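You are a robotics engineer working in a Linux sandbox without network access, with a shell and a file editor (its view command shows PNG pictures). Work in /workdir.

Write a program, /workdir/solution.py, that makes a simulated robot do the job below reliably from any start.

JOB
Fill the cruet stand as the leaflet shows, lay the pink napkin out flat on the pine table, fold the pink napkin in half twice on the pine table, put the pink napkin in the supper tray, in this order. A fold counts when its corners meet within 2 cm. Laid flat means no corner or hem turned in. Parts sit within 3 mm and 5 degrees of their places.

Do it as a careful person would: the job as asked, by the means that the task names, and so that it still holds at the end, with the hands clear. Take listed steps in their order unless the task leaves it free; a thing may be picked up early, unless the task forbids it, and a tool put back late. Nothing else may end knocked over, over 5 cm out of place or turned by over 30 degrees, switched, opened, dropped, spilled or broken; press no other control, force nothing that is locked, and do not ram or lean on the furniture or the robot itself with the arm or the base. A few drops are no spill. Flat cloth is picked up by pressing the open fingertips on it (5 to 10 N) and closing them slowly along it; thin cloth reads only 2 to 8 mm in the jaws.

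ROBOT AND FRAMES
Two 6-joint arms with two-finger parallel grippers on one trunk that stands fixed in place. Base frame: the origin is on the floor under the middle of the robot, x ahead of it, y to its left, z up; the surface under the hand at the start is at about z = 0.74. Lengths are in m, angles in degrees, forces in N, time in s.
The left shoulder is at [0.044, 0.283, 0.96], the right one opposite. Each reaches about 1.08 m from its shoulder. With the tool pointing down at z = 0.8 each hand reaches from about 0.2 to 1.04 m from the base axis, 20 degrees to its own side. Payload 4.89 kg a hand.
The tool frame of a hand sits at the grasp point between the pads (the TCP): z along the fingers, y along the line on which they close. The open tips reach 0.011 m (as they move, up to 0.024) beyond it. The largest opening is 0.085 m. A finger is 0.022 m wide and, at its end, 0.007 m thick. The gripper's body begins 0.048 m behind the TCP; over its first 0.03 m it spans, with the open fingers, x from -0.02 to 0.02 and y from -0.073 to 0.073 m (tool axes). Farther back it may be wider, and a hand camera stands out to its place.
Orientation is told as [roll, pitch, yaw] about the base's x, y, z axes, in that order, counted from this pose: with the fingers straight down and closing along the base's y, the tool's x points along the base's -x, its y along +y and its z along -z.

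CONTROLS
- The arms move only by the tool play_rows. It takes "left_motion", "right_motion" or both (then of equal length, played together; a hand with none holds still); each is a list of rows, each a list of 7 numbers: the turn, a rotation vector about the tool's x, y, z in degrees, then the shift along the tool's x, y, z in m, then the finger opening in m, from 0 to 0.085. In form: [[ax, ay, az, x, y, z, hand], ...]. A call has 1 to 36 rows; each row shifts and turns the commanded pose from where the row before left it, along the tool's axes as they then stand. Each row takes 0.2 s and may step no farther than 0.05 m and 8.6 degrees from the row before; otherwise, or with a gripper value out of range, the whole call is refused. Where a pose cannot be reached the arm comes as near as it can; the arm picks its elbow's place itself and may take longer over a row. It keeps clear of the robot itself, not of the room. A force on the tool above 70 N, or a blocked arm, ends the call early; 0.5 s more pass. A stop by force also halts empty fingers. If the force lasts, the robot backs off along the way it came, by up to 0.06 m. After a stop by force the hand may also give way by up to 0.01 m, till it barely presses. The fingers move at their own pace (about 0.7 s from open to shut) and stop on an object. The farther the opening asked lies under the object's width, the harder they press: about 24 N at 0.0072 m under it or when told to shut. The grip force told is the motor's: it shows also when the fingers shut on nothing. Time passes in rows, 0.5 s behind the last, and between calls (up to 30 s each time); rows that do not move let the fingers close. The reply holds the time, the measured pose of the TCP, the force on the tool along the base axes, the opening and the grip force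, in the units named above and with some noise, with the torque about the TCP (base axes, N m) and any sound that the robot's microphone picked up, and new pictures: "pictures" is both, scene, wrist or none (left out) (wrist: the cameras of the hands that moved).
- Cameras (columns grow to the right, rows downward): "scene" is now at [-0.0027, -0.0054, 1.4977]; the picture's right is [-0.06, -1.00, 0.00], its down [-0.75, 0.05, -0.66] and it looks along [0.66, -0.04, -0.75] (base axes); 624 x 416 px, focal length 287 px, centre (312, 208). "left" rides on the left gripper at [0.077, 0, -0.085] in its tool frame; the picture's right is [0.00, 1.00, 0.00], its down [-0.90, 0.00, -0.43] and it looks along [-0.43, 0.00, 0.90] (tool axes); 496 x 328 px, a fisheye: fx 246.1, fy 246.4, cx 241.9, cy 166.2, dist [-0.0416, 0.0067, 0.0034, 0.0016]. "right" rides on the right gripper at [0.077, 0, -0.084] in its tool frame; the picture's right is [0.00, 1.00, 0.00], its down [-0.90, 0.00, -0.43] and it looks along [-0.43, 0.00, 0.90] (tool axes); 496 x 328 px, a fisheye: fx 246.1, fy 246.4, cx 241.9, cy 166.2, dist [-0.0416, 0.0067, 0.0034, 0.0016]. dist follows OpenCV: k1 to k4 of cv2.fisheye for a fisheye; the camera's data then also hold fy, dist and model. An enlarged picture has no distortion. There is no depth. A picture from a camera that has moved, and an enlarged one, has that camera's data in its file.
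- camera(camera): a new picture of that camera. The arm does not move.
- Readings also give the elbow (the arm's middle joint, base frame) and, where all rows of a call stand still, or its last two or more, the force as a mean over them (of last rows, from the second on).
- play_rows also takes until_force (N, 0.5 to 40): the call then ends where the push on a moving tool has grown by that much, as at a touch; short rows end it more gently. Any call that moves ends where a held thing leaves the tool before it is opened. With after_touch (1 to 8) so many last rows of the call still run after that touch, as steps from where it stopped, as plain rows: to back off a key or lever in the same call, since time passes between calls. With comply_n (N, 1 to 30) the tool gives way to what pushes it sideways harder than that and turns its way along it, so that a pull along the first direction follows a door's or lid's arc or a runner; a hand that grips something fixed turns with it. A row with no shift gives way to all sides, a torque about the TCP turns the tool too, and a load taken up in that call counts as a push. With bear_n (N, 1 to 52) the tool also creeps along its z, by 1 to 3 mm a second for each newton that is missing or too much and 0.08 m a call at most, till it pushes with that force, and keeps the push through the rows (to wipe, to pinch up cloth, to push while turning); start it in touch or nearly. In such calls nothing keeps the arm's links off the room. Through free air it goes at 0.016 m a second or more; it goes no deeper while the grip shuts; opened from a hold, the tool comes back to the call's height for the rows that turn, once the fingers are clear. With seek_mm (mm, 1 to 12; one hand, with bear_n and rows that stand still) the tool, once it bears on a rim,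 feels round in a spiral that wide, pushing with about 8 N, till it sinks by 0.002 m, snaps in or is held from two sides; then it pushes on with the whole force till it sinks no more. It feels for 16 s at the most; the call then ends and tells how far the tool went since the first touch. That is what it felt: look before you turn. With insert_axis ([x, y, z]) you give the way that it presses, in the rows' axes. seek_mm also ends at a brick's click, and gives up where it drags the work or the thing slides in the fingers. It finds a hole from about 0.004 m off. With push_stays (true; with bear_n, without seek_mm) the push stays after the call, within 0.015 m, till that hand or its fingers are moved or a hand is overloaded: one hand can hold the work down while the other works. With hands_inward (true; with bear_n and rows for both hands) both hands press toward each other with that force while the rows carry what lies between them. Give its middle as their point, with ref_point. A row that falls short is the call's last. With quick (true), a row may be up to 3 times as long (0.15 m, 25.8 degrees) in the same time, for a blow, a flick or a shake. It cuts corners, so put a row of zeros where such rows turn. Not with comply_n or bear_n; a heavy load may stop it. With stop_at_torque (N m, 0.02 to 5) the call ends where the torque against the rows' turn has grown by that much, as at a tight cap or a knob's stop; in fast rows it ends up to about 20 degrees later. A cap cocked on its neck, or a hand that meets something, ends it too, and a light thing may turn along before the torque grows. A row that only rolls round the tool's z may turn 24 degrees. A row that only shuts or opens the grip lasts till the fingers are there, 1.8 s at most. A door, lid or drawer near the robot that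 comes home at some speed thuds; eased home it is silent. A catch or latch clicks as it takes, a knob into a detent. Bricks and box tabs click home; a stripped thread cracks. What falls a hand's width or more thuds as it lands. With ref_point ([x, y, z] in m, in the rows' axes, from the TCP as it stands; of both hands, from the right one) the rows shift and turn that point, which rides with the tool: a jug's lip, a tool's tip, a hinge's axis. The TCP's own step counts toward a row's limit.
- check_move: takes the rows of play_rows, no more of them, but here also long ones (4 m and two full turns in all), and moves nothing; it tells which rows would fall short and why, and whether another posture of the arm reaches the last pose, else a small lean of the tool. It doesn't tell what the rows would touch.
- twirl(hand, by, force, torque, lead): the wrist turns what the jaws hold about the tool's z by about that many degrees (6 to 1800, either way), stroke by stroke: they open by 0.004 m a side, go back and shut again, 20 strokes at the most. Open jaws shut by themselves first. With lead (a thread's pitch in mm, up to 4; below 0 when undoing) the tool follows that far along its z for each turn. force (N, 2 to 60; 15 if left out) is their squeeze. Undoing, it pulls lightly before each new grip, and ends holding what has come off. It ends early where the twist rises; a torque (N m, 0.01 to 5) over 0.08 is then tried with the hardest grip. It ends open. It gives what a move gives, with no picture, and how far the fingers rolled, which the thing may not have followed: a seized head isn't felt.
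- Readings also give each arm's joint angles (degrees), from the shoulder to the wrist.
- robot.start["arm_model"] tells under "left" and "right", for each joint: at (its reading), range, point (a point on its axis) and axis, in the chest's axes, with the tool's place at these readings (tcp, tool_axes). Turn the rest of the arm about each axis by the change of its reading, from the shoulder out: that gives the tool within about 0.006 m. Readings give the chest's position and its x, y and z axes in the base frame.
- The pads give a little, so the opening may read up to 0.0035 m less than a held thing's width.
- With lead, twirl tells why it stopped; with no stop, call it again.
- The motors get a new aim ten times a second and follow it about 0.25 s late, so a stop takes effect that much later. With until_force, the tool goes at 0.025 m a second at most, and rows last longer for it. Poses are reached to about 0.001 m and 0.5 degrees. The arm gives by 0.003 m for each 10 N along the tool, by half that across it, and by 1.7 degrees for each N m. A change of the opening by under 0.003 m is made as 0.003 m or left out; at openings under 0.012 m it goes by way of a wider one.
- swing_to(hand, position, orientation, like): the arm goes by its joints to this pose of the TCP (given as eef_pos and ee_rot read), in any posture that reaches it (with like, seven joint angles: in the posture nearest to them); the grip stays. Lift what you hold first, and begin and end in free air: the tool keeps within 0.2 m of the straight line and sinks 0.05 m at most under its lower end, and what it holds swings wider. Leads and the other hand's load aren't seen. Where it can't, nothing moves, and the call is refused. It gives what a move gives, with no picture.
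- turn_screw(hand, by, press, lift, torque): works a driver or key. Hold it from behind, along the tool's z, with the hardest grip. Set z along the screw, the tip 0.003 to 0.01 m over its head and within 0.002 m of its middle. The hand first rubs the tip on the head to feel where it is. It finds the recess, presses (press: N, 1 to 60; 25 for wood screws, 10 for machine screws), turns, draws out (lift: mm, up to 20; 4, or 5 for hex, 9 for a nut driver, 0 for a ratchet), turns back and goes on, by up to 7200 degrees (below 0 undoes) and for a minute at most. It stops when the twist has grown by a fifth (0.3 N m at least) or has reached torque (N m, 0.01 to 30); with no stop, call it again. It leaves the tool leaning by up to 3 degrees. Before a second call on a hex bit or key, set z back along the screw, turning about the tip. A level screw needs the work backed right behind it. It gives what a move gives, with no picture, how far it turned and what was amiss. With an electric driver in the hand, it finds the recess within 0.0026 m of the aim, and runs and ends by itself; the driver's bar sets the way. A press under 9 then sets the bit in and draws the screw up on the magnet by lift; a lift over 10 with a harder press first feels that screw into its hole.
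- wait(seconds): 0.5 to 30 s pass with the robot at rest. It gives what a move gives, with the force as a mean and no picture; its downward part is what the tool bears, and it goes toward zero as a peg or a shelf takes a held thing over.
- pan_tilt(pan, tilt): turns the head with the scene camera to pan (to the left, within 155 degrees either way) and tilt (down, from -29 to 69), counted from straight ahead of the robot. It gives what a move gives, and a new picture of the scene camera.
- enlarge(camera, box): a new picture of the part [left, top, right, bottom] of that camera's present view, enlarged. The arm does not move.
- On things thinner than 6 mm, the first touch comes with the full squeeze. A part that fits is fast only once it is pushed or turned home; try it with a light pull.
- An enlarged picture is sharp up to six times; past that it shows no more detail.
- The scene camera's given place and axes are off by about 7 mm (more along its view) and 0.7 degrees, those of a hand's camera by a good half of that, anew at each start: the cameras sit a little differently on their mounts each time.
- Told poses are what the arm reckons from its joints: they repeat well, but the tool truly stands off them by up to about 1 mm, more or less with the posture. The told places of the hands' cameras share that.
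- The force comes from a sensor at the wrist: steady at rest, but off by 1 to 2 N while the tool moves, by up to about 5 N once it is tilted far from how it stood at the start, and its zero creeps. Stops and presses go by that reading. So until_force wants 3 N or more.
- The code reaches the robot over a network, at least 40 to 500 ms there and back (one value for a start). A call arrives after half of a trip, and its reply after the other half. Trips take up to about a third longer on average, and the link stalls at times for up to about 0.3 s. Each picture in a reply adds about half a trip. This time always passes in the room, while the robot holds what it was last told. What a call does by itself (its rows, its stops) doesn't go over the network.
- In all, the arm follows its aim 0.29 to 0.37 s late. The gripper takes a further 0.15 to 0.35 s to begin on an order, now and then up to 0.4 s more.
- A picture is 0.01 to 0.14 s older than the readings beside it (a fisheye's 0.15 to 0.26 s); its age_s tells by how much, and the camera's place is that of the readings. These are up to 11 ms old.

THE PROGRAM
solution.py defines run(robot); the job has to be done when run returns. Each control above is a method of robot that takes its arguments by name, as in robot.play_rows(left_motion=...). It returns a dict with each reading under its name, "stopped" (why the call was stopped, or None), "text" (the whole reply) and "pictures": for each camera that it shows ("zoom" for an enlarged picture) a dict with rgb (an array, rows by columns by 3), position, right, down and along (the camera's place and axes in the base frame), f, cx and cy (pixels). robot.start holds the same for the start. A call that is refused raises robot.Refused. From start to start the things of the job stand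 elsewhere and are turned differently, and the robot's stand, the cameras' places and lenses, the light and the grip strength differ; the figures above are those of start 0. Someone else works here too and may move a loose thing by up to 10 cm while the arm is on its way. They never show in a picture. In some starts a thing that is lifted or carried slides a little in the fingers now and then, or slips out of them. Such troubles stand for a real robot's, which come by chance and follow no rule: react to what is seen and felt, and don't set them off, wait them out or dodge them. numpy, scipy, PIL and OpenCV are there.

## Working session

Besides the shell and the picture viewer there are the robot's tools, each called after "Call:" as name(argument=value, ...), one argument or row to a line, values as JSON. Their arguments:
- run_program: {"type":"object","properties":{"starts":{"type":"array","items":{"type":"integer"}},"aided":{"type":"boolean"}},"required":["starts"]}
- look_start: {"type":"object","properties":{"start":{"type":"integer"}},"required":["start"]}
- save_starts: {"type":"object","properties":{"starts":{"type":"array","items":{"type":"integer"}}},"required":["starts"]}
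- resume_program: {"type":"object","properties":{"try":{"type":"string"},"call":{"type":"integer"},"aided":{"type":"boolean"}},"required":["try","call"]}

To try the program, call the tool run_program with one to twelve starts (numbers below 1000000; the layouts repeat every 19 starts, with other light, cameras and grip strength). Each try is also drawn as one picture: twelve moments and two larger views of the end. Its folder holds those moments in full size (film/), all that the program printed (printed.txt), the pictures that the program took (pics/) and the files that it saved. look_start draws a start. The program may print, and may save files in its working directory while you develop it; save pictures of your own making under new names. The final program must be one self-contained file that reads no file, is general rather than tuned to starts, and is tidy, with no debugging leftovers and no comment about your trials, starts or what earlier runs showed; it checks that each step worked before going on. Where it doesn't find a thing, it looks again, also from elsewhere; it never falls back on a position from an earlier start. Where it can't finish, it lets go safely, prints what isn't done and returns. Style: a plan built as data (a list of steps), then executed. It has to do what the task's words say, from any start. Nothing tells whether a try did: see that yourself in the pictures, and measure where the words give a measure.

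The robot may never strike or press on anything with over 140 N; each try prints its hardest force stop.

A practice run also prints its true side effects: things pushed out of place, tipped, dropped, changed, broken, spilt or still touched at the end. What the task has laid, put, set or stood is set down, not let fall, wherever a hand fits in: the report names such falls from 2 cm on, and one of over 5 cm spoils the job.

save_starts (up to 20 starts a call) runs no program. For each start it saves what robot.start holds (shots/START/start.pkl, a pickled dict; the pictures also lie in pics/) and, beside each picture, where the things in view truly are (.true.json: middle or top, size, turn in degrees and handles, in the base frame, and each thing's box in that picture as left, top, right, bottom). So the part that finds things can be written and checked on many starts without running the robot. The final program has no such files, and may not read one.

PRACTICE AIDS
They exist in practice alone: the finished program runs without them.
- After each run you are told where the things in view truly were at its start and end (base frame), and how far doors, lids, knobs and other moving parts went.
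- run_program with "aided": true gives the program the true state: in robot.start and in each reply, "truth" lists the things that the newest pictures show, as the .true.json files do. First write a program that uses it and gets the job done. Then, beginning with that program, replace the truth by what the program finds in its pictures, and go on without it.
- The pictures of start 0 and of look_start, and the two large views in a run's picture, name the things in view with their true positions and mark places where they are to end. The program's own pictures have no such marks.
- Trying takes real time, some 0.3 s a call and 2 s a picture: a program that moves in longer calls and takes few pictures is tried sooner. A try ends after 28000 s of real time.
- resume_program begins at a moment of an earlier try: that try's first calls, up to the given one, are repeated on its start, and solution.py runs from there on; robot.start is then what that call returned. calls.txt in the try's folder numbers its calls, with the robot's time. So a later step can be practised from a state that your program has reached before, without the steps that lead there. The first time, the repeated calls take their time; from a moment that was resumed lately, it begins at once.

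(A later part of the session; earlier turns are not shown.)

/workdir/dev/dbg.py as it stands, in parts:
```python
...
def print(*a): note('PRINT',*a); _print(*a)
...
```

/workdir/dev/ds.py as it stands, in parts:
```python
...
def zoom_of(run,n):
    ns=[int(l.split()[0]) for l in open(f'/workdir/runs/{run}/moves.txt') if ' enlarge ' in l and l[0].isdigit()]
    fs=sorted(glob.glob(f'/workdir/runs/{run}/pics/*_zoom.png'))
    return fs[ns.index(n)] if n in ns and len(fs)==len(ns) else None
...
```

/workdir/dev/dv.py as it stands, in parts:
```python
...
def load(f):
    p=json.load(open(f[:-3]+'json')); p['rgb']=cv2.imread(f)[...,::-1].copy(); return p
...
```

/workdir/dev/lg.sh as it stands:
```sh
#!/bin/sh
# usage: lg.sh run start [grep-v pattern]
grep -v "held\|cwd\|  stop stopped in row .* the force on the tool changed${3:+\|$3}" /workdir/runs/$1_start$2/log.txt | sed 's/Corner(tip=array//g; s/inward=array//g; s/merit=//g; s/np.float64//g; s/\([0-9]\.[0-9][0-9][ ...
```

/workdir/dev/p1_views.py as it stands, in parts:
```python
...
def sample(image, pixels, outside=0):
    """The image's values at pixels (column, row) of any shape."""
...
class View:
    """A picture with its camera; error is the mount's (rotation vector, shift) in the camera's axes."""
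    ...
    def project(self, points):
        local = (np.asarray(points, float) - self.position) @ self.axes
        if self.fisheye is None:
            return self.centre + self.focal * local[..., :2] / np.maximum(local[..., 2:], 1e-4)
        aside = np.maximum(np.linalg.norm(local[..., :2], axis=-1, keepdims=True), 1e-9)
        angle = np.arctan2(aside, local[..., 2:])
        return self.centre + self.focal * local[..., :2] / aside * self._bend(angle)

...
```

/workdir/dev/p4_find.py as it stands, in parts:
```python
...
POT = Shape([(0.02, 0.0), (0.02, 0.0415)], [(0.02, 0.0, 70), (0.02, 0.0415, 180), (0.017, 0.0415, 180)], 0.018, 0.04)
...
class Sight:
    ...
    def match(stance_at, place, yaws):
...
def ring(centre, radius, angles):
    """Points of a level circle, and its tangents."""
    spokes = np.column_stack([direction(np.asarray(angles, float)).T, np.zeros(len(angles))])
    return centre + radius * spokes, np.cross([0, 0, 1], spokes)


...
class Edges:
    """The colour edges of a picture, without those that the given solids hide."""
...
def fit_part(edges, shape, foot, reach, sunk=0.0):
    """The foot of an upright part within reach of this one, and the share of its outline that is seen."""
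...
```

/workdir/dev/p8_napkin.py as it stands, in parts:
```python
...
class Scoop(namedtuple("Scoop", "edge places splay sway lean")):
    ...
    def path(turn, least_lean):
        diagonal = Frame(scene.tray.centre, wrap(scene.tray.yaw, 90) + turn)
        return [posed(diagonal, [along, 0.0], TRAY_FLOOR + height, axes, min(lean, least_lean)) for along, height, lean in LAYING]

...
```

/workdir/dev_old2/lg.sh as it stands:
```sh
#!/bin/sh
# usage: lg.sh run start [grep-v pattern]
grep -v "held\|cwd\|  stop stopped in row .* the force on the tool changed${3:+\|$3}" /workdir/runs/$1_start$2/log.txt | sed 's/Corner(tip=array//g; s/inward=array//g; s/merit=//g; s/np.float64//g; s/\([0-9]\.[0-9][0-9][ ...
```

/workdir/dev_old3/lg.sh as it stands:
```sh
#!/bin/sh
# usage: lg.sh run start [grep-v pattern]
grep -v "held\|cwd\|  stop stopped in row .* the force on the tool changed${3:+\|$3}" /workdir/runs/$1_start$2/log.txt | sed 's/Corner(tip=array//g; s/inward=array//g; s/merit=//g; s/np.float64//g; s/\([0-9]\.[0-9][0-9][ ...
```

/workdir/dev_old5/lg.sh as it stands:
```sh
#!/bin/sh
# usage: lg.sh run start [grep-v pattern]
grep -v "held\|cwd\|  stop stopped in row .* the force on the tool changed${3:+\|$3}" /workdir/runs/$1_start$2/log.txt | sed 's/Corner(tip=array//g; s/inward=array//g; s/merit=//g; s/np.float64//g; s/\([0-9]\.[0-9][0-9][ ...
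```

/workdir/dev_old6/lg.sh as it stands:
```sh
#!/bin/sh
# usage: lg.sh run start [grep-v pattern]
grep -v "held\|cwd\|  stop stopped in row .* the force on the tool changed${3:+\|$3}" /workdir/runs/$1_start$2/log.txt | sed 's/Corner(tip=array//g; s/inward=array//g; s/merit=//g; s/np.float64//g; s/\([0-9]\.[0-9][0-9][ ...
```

View /workdir/tmp/m.png

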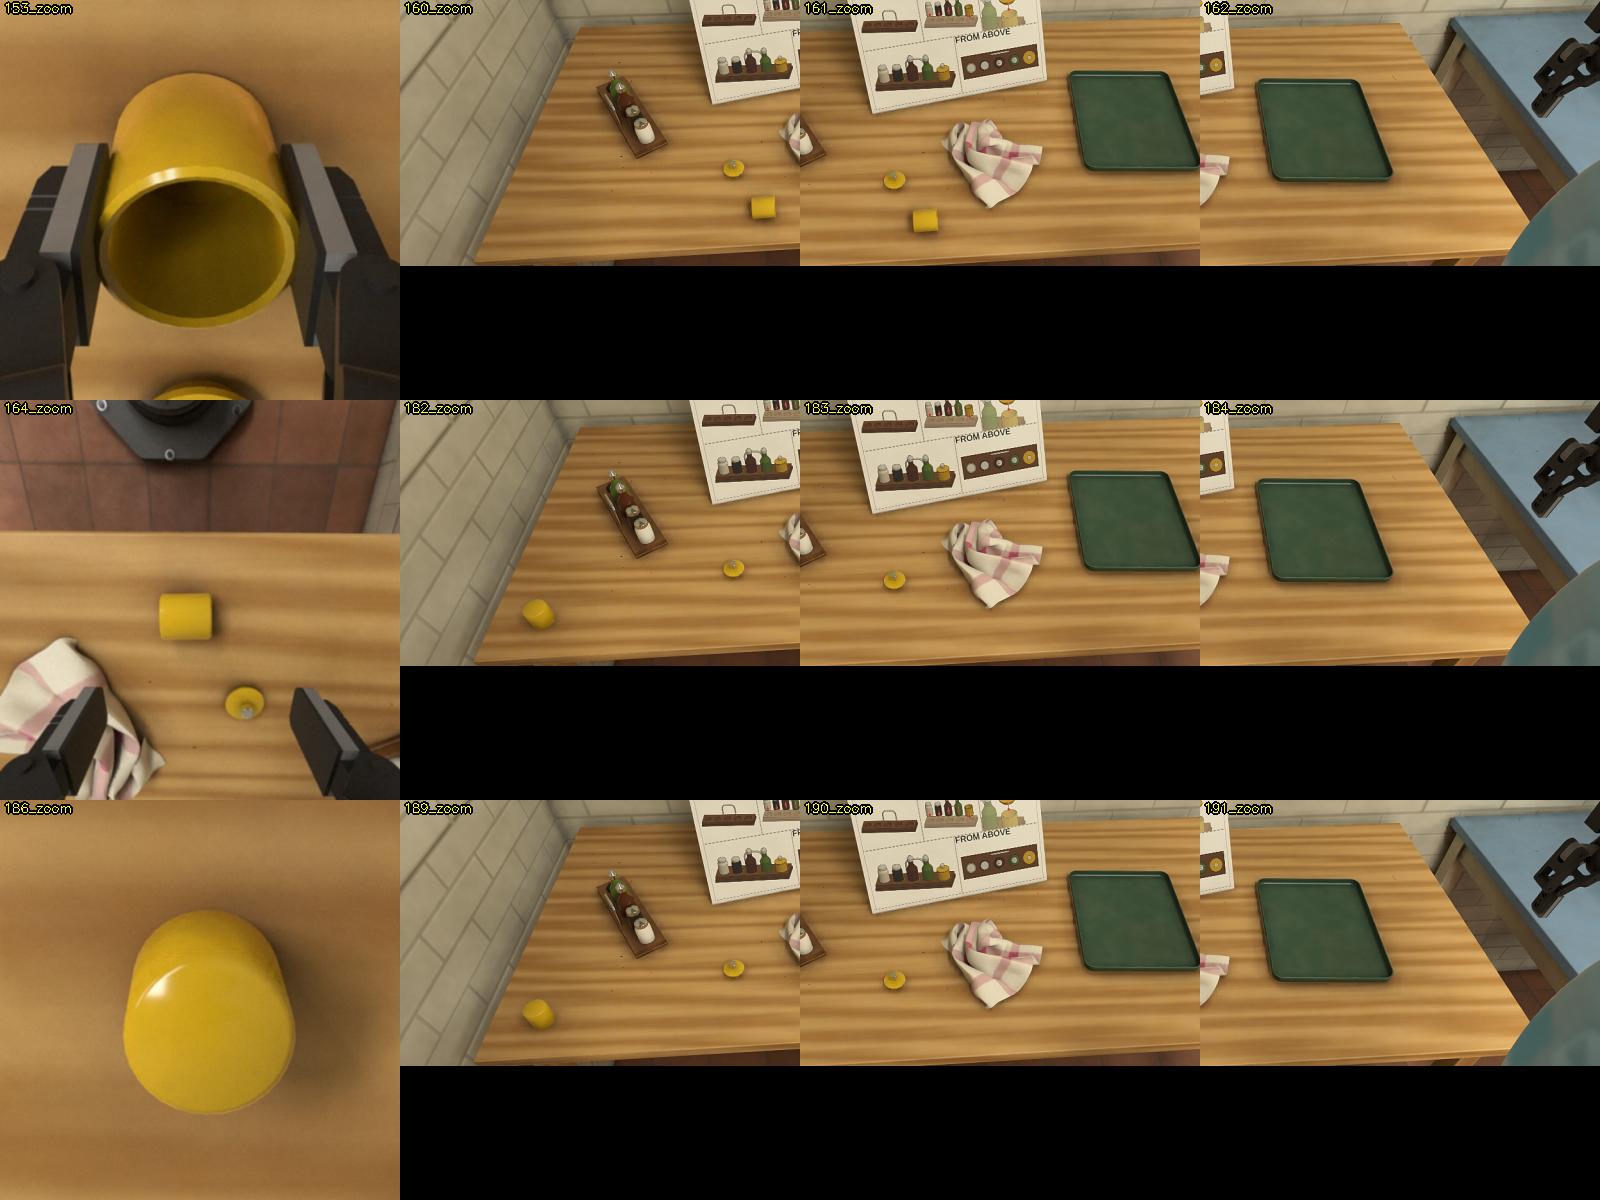

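```bash
cd /workdir; cat dev/ds.py dev/xr.py dev/dbg.py; cat dev/x14.py; sed -n 1,165p dev/p1_views.py
```

```text
exec(open('/workdir/dev/dv.py').read())
def triplets(run):
    fs=sorted(glob.glob(f'/workdir/runs/{run}/pics/*_zoom.png')); out=[]
    num=lambda f:int(os.path.basename(f).split('_')[0])
    js=[json.load(open(f[:-3]+'json')) for f in fs]
    i=0
    while i+2<len(fs):
        if num(fs[i+2])-num(fs[i])==2 and all(j['position'][2]>1.4 for j in js[i:i+3]) and js[i]['cx']>js[i+1]['cx']>js[i+2]['cx'] and js[i]['cx']>500 and js[i+2]['cx']<150:
            out.append(fs[i:i+3]); i+=3
        else: i+=1
    return out
class FakeRig:
    def __init__(s,errors,pic): s.errors=errors; s.pic=pic
    def camera_now(s,c): return View(s.pic,s.errors['scene'])
def offline(run,k):
    st=pickle.load(open(f'/workdir/runs/{run}/state.pkl','rb'))
    pics=[load(f) for f in triplets(run)[k]]
    scene=Scene(FakeRig(st['errors'],pics[1])); scene.table=Frame(*st['table'])
    c=scene.table.corners(TABLE_HALF); scene.grid=Grid(c.min(0),c.max(0),0.004)
    return scene,Sight([View(p,st['errors']['scene']) for p in pics]),st
def zoom_of(run,n):
    ns=[int(l.split()[0]) for l in open(f'/workdir/runs/{run}/moves.txt') if ' enlarge ' in l and l[0].isdigit()]
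    fs=sorted(glob.glob(f'/workdir/runs/{run}/pics/*_zoom.png'))
    return fs[ns.index(n)] if n in ns and len(fs)==len(ns) else None
def picture_of(run,n):
    calls=[l.split() for l in open(f'/workdir/runs/{run}/moves.txt') if l[0].isdigit() and ' camera camera=' in l]
    cam=[c[3][7:] for c in calls if int(c[0])==n][0]
    ns=[int(c[0]) for c in calls if c[3][7:]==cam]
    fs=sorted(glob.glob(f'/workdir/runs/{run}/pics/*_{cam}.png'))
    return cam,fs[ns.index(n)-len(ns)]
def resumed(robot,base):
    rig=Rig.__new__(Rig); rig.robot=robot; rig.reading=robot.start
    st=_p.load(open(f'/workdir/runs/{base}/state.pkl','rb')); rig.errors=st['errors']
    robot.start=dict(_p.load(open('/workdir/shots/%d/start.pkl'%(START%19),'rb')))
    rig.reading=robot.wait(seconds=0.5); robot.start.update({k:v for k,v in rig.reading.items() if k!='pictures'})
    robot.start['pictures']={c:robot.camera(camera=c)['pictures'][c] for c in ('scene','left','right')}
    rig.aim={h:rig.pose(h) for h in HANDS}; rig.lens=dict(robot.start['pictures'])
    scene=Scene(rig); scene.table=Frame(*st['table']); scene.wood=st['wood']
    for k in ('leaflet','tray','stand','bed'): setattr(scene,k,st[k] and Frame(*st[k]))
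    scene.seated=list(st['seated']); scene.open_way=st.get('open_way')
    c=scene.table.corners(TABLE_HALF); scene.grid=Grid(c.min(0),c.max(0),0.004)
    return scene
def from_step(scene,words,instead=None):
    global FRESH_START
    k=[s.words for s in PLAN].index(words); state={'skip':True}
    def wrap_(i,s):
        def act(scene,*a):
            if i<k and state['skip']: return
            first=state['skip']; state['skip']=False
            (instead if first and instead else s.action)(scene,*a)
        return s._replace(action=act)
    plan=[wrap_(i,s) for i,s in enumerate(PLAN)]
    FRESH_START=plan[PLAN.index(FRESH_START)]
    print('undone',[s.words for s in carry_out(scene,plan)]); free_hands(scene)


# ======== dev only
import time as _t, json as _j, pickle as _p, traceback as _tb
_log=open('log.txt','w'); _t0=_t.time(); _S={'clock':0,'n':0,'truth':{}}
np.set_printoptions(precision=4,suppress=True,linewidth=200)
def _f(x): return f'{x:.4g}' if isinstance(x,float) else str(x)
def note(*a):
    _log.write(f"[{_S['n']} {_t.time()-_t0:.0f}s sim{_S['clock']:.0f}] "+' '.join(_f(x) for x in a)+'\n'); _log.flush()
_print=print
def print(*a): note('PRINT',*a); _print(*a)
def keep(name,rgb): cv2.imwrite(f"k{_S['n']:03d}_{name}.jpg",np.clip(rgb,0,255).astype(np.uint8)[...,::-1])
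def truth(name): return _S['truth'].get(name)
def _take(r):
    t=r.get('truth')
    if t:
        for x in (t['things'] if isinstance(t,dict) else t): _S['truth'].setdefault(x['name'],{}).update(x)
class _Spy:
    def __init__(s,r): s._r=r; s.start=r.start; s.Refused=r.Refused; s._c=open('moves.txt','w'); _take(r.start); _j.dump(r.start.get('truth'),open('truth.json','w'))
    def __getattr__(s,k):
        def call(**kw):
            r=getattr(s._r,k)(**kw); _S['n']+=1; _S['clock']=r.get('clock',_S['clock']); _take(r)
            hs=[h for h in HANDS if h+'_motion' in kw or k=='wait'] if k!='check_move' else []
            s._c.write(f"{_S['n']} t{_S['clock']} {k} "+' '.join(f'{a}={len(b) if a.endswith("motion") else b}' for a,b in kw.items())+' '+' '.join(f"{h[0].upper()} {r[h+'_eef_pos']} {r[h+'_ee_rot']} F{r[h+'_contact_force']} w{r[h+'_gripper_width']} g{r[h+'_grip_force']}" for h in hs)+f" {r.get('stopped') or ''}\n"); s._c.flush()
            if k=='play_rows' and 'last_text' not in _S: _S['last_text']=1; s._c.write(r['text']+'\n'+str(list(r))+'\n')
            if r.get('stopped') or 'sound' in r.get('text','').lower(): note('  stop',r.get('stopped'),[l for l in r['text'].split('\n') if 'sound' in l.lower()])
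            return r
        return call
_run=run
_init=Scene.__init__
def _init2(s,rig): _init(s,rig); _S['scene']=s
Scene.__init__=_init2
def run(robot):
    try: _run(_Spy(robot))
    except Exception: note('CRASH',_tb.format_exc()); _print('CRASH')
    s=_S['scene']; _p.dump(dict(errors=s.rig.errors,table=tuple(s.table),wood=s.wood,**{k:getattr(s,k) and tuple(getattr(s,k)) for k in ('leaflet','tray','stand','bed','tray_home')},seated=s.seated,open_way=s.open_way,loose={k:tuple(v) for k,v in s.loose.items()}),open('state.pkl','wb')); note('END')
import os as _os
START=int(_os.getcwd().split('start')[-1]) if 'start' in _os.getcwd() else -1
note('cwd',_os.getcwd())
def show_cloth(view,c):
    if c is None: note('CLOTH none'); return
    n=truth('pink napkin') or {}
    im=np.ascontiguousarray(view.from_above(c.grid,0.002)[0]); px=lambda p:tuple(np.round(c.grid.pixels(p)).astype(int))
    for p in c.outline[::6]: cv2.circle(im,px(p),0,(0,0,255),-1)
    for k in c.corners: cv2.line(im,px(k.tip),px(k.tip+0.012*k.inward),(0,120,0),1)
    for p in n.get('own_corners',[]): cv2.circle(im,px(np.array(p)),4,(255,0,0),1)
    im=np.ascontiguousarray(im[::-1,::-1]); H,W=im.shape[:2]
    for k in c.corners: x,y=px(k.tip-0.018*k.inward); cv2.putText(im,f'{k.merit:.2f}',(W-x-15,H-y+4),0,0.45,(0,0,0),1,cv2.LINE_AA)
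    keep('cloth',im); note('CLOTH area',c.area/0.09,'open',n.get('lies_open'),'top',n.get('top_z'),mm(np.array(n.get('own_corners',[[0,0,0]]))-[0,0,0.74]),'gaps',_gaps(n))
def snapshot(scene,xy,h,hands=False):
    scene.rig.close_up('scene',box_around(xy,0.2,h))
    if hands:
        for hand in HANDS: scene.rig.picture(hand)
def jaws(scene,hands):
    for hand in hands:
        p=scene.rig.pose(hand); t=p.position+p.axes[:,2]*0.024
        v=scene.rig.close_up(hand,[t+d for d in box_corners((-0.035,0.035),(-0.035,0.035),(-0.02,0.02))]); keep('jaw'+hand[0],v.rgb)
def mm(v): return np.round(np.asarray(v)*1000).astype(int).tolist()
def _gaps(n):
    if 'own_corners' not in n: return ''
    c=np.array(n['own_corners']); return mm(np.linalg.norm(c[:,None]-c,axis=-1)[np.triu_indices(4,1)])
def show_corner(view,grid,patch,corner,found):
    im=np.ascontiguousarray(cv2.resize(view.from_above(grid,0.002)[0],None,fx=2,fy=2)); px=lambda p:tuple(np.round(2*grid.pixels(p)+0.5).astype(int))
    if patch is not None:
        for p in patch.outline[::4]: cv2.circle(im,px(p),0,(0,0,255),-1)
    cv2.circle(im,px(corner.tip),3,(255,255,0),1)
    if found: cv2.line(im,px(found.tip),px(found.tip+0.012*found.inward),(0,120,0),1)
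    c=np.array((truth('pink napkin') or {}).get('own_corners',[[0,0,0]]))
    for p in c: cv2.circle(im,px(p),4,(255,0,0),1)
    keep('corner',im[::-1,::-1]); near=c[np.linalg.norm(c[:,:2]-corner.tip,axis=1)<0.045]
    note('  corner seen-expected',found and mm(found.tip-corner.tip),'true-expected',mm(near-[*corner.tip,0.74]))
def gauge(scene,tag):
    if truth('pink napkin'):
        scene.rig.robot.enlarge(camera='scene',box=[200,100,460,300]); n=truth('pink napkin'); note('  TRUE',tag,mm(np.array(n['own_corners'])-[0,0,0.74]),'gaps',_gaps(n),'top',n['top_z'],'tips',[mm(p.position+p.axes[:,2]*0.0245-[0,0,0.74]) for p in map(scene.rig.pose,HANDS)])
TRIES=4
_note=note
def note(*a):
    _note(*a)
    if _t.time()-_t0>2700 and a[0]=='STEP' or _t.time()-_t0>3000 and a[0]=='  front': _note('TIMEOUT'); raise RuntimeError('too long')
def _run(robot):
    scene=resumed(robot,'051_start4')
    from_step(scene,'fold the napkin in half',lambda scene: fold_over(scene,0.311,(0.316,0.315),0.078,1))
"""Fill the cruet stand, then spread the napkin, fold it twice and put it in the tray.

The job is the list PLAN at the end of this file. Lengths are in m, angles in degrees and
forces in N, all in the robot's base frame unless a name says otherwise.
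"""
import itertools
from collections import Counter, namedtuple

import cv2
import numpy as np
from scipy import ndimage
from scipy.optimize import least_squares
from scipy.spatial.transform import Rotation

TABLE_Z = 0.74
HANDS = ("left", "right")
SIDE = {"left": 1, "right": -1}


# ---------------------------------------------------------------- geometry

def unit(vector):
    vector = np.asarray(vector, float)
    return vector / max(np.linalg.norm(vector), 1e-12)


def distance(a, b):
    return float(np.linalg.norm(np.subtract(a, b)))


def heading(vector):
    return float(np.degrees(np.arctan2(vector[1], vector[0])))


def direction(angle):
    return np.array([np.cos(np.radians(angle)), np.sin(np.radians(angle))])


def left_of(vector):
    return np.array([-vector[1], vector[0]])


def wrap(angle, period=360.0):
    return (angle + period / 2) % period - period / 2


def at_height(xy, height):
    """The point (or points) at this height over the table."""
    xy = np.asarray(xy, float)[..., :2]
    return np.concatenate([xy, np.broadcast_to(TABLE_Z + np.asarray(height), xy.shape[:-1])[..., None]], -1)


def box_corners(x, y, z):
    return np.array(list(itertools.product(x, y, z)), float)


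def turn_about(axis, angle):
    return Rotation.from_rotvec(unit(axis) * angle, degrees=True).as_matrix()


def halfway_between(first, second):
    return first @ Rotation.from_rotvec(Rotation.from_matrix(first.T @ second).as_rotvec() / 2).as_matrix()


def tool_axes(yaw=0.0, pitch=0.0, roll=0.0):
    """The tool's axes as columns; all zero is fingers down, closing along y."""
    return Rotation.from_euler("xyz", [roll, pitch, yaw], degrees=True).as_matrix() @ np.diag([-1.0, 1.0, -1.0])


def disc(radius):
    size = 2 * max(int(round(radius)), 0) + 1
    return cv2.getStructuringElement(cv2.MORPH_ELLIPSE, (size, size))


def morph(mask, operation, radius):
    return cv2.morphologyEx(mask.astype(np.uint8), operation, disc(radius)) > 0


def sample(image, pixels, outside=0):
    """The image's values at pixels (column, row) of any shape."""
    pixels = np.asarray(pixels, np.float32)
    flat = pixels.reshape(-1, 2)
    padded = np.concatenate([flat, np.zeros((-len(flat) % 1024, 2), np.float32)]).reshape(-1, 1024, 2)
    values = cv2.remap(image, padded, None, cv2.INTER_LINEAR, borderValue=(outside,) * 4)
    return values.reshape(-1, *image.shape[2:])[:len(flat)].reshape(*pixels.shape[:-1], *image.shape[2:])


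class Grid:
    """A map of a part of the table: rows go along x, columns along y."""

    def __init__(self, low, high, cell):
        self.low, self.cell = np.asarray(low, float), cell
        self.shape = tuple(np.ceil((np.asarray(high) - self.low) / cell).astype(int))
        self.xy = self.low + np.moveaxis(np.indices(self.shape), 0, -1) * cell

    @classmethod
    def around(cls, centre, reach, cell):
        return cls(np.subtract(centre[:2], reach), np.add(centre[:2], reach), cell)

    @classmethod
    def over(cls, places, cell, border=0.0):
        return cls(places.min(0) - border, places.max(0) + border, cell)

    def pixels(self, xy):
        return ((np.asarray(xy)[..., :2] - self.low) / self.cell)[..., ::-1]

    def places(self, pixels):
        return self.low + np.asarray(pixels, float)[..., ::-1] * self.cell

    def polygon(self, corners):
        mask = np.zeros(self.shape, np.uint8)
        cv2.fillPoly(mask, [np.round(self.pixels(corners) * 16).astype(np.int32)], 1, shift=4)
        return mask > 0


class View:
    """A picture with its camera; error is the mount's (rotation vector, shift) in the camera's axes."""

    def __init__(self, picture, error=np.zeros(6)):
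        self.picture = picture
        self.rgb = np.asarray(picture["rgb"], np.float32)
        told = Rotation.from_matrix(np.column_stack([picture[k] for k in ("right", "down", "along")])).as_matrix()
        self.axes = told @ Rotation.from_rotvec(error[:3]).as_matrix()
        self.position = np.asarray(picture["position"], float) + told @ error[3:]
        self.focal = np.array([picture["f"], picture.get("fy") or picture["f"]], float)
        self.centre = np.array([picture["cx"], picture["cy"]], float) - 0.5
        self.fisheye = picture["dist"] if picture.get("model") == "fisheye" else None
        self.size = np.array(self.rgb.shape[1::-1])

    def _bend(self, angle):
        return angle * (1 + sum(k * angle ** (2 * i + 2) for i, k in enumerate(self.fisheye)))

    def project(self, points):
        local = (np.asarray(points, float) - self.position) @ self.axes
        if self.fisheye is None:
            return self.centre + self.focal * local[..., :2] / np.maximum(local[..., 2:], 1e-4)
        aside = np.maximum(np.linalg.norm(local[..., :2], axis=-1, keepdims=True), 1e-9)
        angle = np.arctan2(aside, local[..., 2:])
        return self.centre + self.focal * local[..., :2] / aside * self._bend(angle)

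    def rays(self, pixels):
        flat = (np.asarray(pixels, float) - self.centre) / self.focal
        if self.fisheye is not None:
            bent = np.maximum(np.linalg.norm(flat, axis=-1, keepdims=True), 1e-9)
            angles = np.linspace(0, 1.5, 600)
            flat = flat / bent * np.tan(np.interp(bent, self._bend(angles), angles))
        return np.concatenate([flat, np.ones_like(flat[..., :1])], -1) @ self.axes.T

    def on_level(self, pixels, height=0.0):
        """Where the pixels' rays meet the level at this height over the table."""
        rays = self.rays(pixels)
        reach = (TABLE_Z + height - self.position[2]) / np.minimum(rays[..., 2:], -1e-3)
        return (self.position + rays * reach)[..., :2]

    def shows(self, points, margin=2):
        pixels = self.project(points)
        inside = np.all((pixels >= margin) & (pixels <= self.size - 1 - margin), -1)
        if self.fisheye is not None:
            inside &= np.linalg.norm((pixels - self.centre) / self.focal, axis=-1) < 0.95
        return inside

    def from_above(self, grid, height=0.0, image=None):
        """The picture laid onto the grid, and which cells it covers."""
        points = at_height(grid.xy, height)
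        return sample(self.rgb if image is None else image, self.project(points)), self.shows(points)
```

```bash
cd /workdir; for s in 14 15 18 23 36; do echo "== $s"; W=150 dev/lg.sh 058 $s | grep -i "PRINT\|sticks\|crease\|bite\|END" | head -30; done
```

```text
== 14
[245 1025s]   sticks out 0.017
[247 1028s]   sticks out 0.019
[253 1053s]   bites [0.027 0.028] 0.059
[275 1180s]   crease 0.021
[275 1180s]   crease 0.024
[291 1249s]   sticks out 0.018
[293 1252s]   sticks out 0.021
[299 1285s]   bites [0.031 0.029 ] 0.079
[313 1371s]   crease 0.026
[313 1371s]   crease 0.022
[353 1624s] PRINT The job is done.
[353 1624s] END
== 15
[253 995s]   sticks out 0.019
[255 998s]   sticks out 0.019
[261 1022s]   bites [0.028 0.029] 0.06
[275 1095s]   crease 0.023
[275 1095s]   crease 0.046
[291 1166s]   sticks out 0.023
[293 1168s]   sticks out 0.021
[299 1204s]   bites [0.03  0.031] 0.058
[313 1300s]   crease 0.020
[313 1300s]   crease 0.019
[376 1620s] PRINT The job is done.
[376 1620s] END
== 18
[257 1093s]   sticks out 0.02
[259 1096s]   sticks out 0.019
[265 1121s]   bites [0.028 0.026] 0.077
[279 1200s]   crease 0.014
[279 1200s]   crease 0.010
[295 1267s]   sticks out 0.02
[297 1269s]   sticks out 0.023
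[303 1309s]   bites [0.031 0.028] 0.077
[317 1404s]   crease 0.021
[317 1404s]   crease 0.018
[357 1655s] PRINT The job is done.
[357 1655s] END
== 23
[234 972s]   sticks out 0.018
[236 975s]   sticks out 0.019
[242 1005s]   bites [0.027 0.034] 0.058
[256 1083s]   crease 0.037
[256 1084s]   crease 0.042
[272 1157s]   sticks out 0.02
[274 1160s]   sticks out 0.02
[280 1194s]   bites [0.029 0.029 ] 0.078
[294 1293s]   crease 0.020
[294 1293s]   crease 0.020
[334 1558s] PRINT The job is done.
[334 1558s] END
== 36
[258 963s]   sticks out 0.016
[260 965s]   sticks out 0.021
[266 989s]   bites [0.025 0.029] 0.077
[280 1057s]   crease 0.028
[280 1057s]   crease 0.017
[296 1114s]   sticks out 0.022
[298 1116s]   sticks out 0.017
[304 1150s]   bites [0.028 0.03  ] 0.058
[318 1229s]   crease 0.021
[318 1229s]   crease 0.029
[374 1502s] PRINT The job is done.
[374 1502s] END
```

```bash
cd /workdir; cat > dev/e23.py <<'E'
exec(open('/workdir/dev/ds.py').read())
import re
out=[]
for log in sorted(glob.glob('/workdir/runs/0[3-5]*/log.txt')):
    run=log.split('/')[-2]
    if not os.path.exists(f'/workdir/runs/{run}/state.pkl'): continue
    st=pickle.load(open(f'/workdir/runs/{run}/state.pkl','rb'))
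    for l in open(log):
        m=re.match(r'\[(\d+) .*?\] look mustard pot \[(.*?)\] (\S+)',l)
        if not m: continue
        f=zoom_of(run,int(m[1]))
        if not f: continue
        foot=np.array(m[2].split(),float); pic=load(f)
        hand='left'
        for c in open(f'/workdir/runs/{run}/moves.txt'):
            if c.startswith(m[1]+' '): hand=re.search(r'camera=(\w+)',c)[1]
        v=View(pic,st['errors'][hand]); b=v.rgb.sum(-1)
        vals=[np.median(sample(b,v.project(ring(foot+[0,0,0.0415],r,np.arange(0,360,10))[0]))) for r in (0.006,0.012,0.0185)]
        e=Edges(v)
        up=fit_part(e,POT._replace(rims=POT.rims[:2]),foot,0.012)
        print(run,m[3],np.round(vals),round(vals[1]/vals[2],2),round(up[1],2),np.round((up[0]-foot)*1000,1))
E
python3 dev/e23.py
```

```text
042_start0 0.9561 [136. 155. 411.] 0.38 0.94 [ 0.1 -0.   0. ]
042_start1 0.9649 [118. 137. 377.] 0.36 0.95 [0.1 0.  0. ]
042_start16 0.9386 [ 74.  95. 338.] 0.28 0.92 [-0.  0.  0.]
042_start5 0.9474 [165. 206. 520.] 0.4 0.94 [ 0. -0.  0.]
042_start7 0.9474 [143. 166. 472.] 0.35 0.93 [-0.  0.  0.]
042_start7 0.9386 [133. 154. 453.] 0.34 0.92 [-0. -0.  0.]
046_start0 0.9474 [0. 0. 0.] nan 0.0 [0. 0. 0.]
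046_start1 0.9649 [104. 135. 361.] 0.37 0.95 [-0.  0.  0.]
046_start12 0.9737 [ 77. 101. 324.] 0.31 0.95 [0. 0. 0.]
046_start16 0.9386 [ 77.  97. 347.] 0.28 0.92 [-0. -0.  0.]
046_start5 0.9561 [138. 184. 485.] 0.38 0.95 [ 0.1 -0.   0. ]
046_start7 0.9561 [140. 169. 474.] 0.36 0.94 [0. 0. 0.]
047_start0 0.9386 [130. 152. 397.] 0.38 0.94 [-0. -0.  0.]
047_start1 0.9561 [104. 133. 355.] 0.38 0.94 [ 0.  -0.1  0. ]
047_start12 0.9737 [ 80. 104. 324.] 0.32 0.96 [ 0. -0.  0.]
047_start16 0.9386 [ 78.  98. 351.] 0.28 0.92 [ 0. -0.  0.]
047_start17 0.9561 [160. 193. 488.] 0.4 0.94 [0. 0. 0.]
048_start11 0.9649 [ 84. 105. 334.] 0.31 0.95 [ 0.1 -0.   0. ]
048_start4 0.3509 [ 58.  96. 125.] 0.77 0.95 [ 1.8 -6.   0. ]
049_start4 0.9649 [ 60.  77. 258.] 0.3 0.95 [0.1 0.  0. ]
049_start4 0.9649 [ 59.  78. 264.] 0.3 0.95 [ 0. -0.  0.]
050_start12 0.9737 [ 75.  97. 322.] 0.3 0.96 [0. 0. 0.]
050_start2 0.9561 [148. 178. 448.] 0.4 0.94 [ 0. -0.  0.]
050_start3 0.9474 [152. 187. 473.] 0.39 0.93 [0. 0. 0.]
050_start5 0.9474 [139. 182. 492.] 0.37 0.93 [-0. -0.  0.]
050_start6 0.9737 [144. 135. 362.] 0.37 0.96 [-0.  -0.1  0. ]
051_start10 0.9561 [ 87. 108. 354.] 0.3 0.94 [-0. -0.  0.]
051_start11 0.9474 [ 94. 113. 358.] 0.32 0.94 [0. 0. 0.]
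051_start4 0.9561 [ 60.  74. 257.] 0.29 0.94 [0.1 0.  0. ]
051_start7 0.9386 [156. 179. 500.] 0.36 0.93 [0. 0. 0.]
051_start8 0.9474 [104. 137. 413.] 0.33 0.94 [ 0.1 -0.   0. ]
051_start9 0.9649 [ 95. 125. 403.] 0.31 0.95 [ 0. -0.  0.]
058_start13 0.9474 [136. 164. 407.] 0.4 0.93 [-0. -0.  0.]
058_start13 0.5702 [376. 379. 363.] 1.04 0.75 [0.  0.1 0. ]
058_start13 0.2895 [392. 430. 358.] 1.2 0.49 [16.1  1.3  0. ]
058_start14 0.9474 [ 83.  98. 314.] 0.31 0.94 [-0.  0.  0.]
058_start15 0.9561 [156. 189. 471.] 0.4 0.94 [-0. -0.  0.]
058_start18 0.9649 [109. 136. 421.] 0.32 0.95 [-0.  0.  0.]
058_start23 0.9649 [ 80. 103. 326.] 0.32 0.95 [0. 0. 0.]
058_start36 0.9561 [124. 154. 401.] 0.38 0.94 [-0.  -0.1  0. ]/workdir/dev/e23.py:21: RuntimeWarning: invalid value encountered in scalar divide
  print(run,m[3],np.round(vals),round(vals[1]/vals[2],2),round(up[1],2),np.round((up[0]-foot)*1000,1))
```

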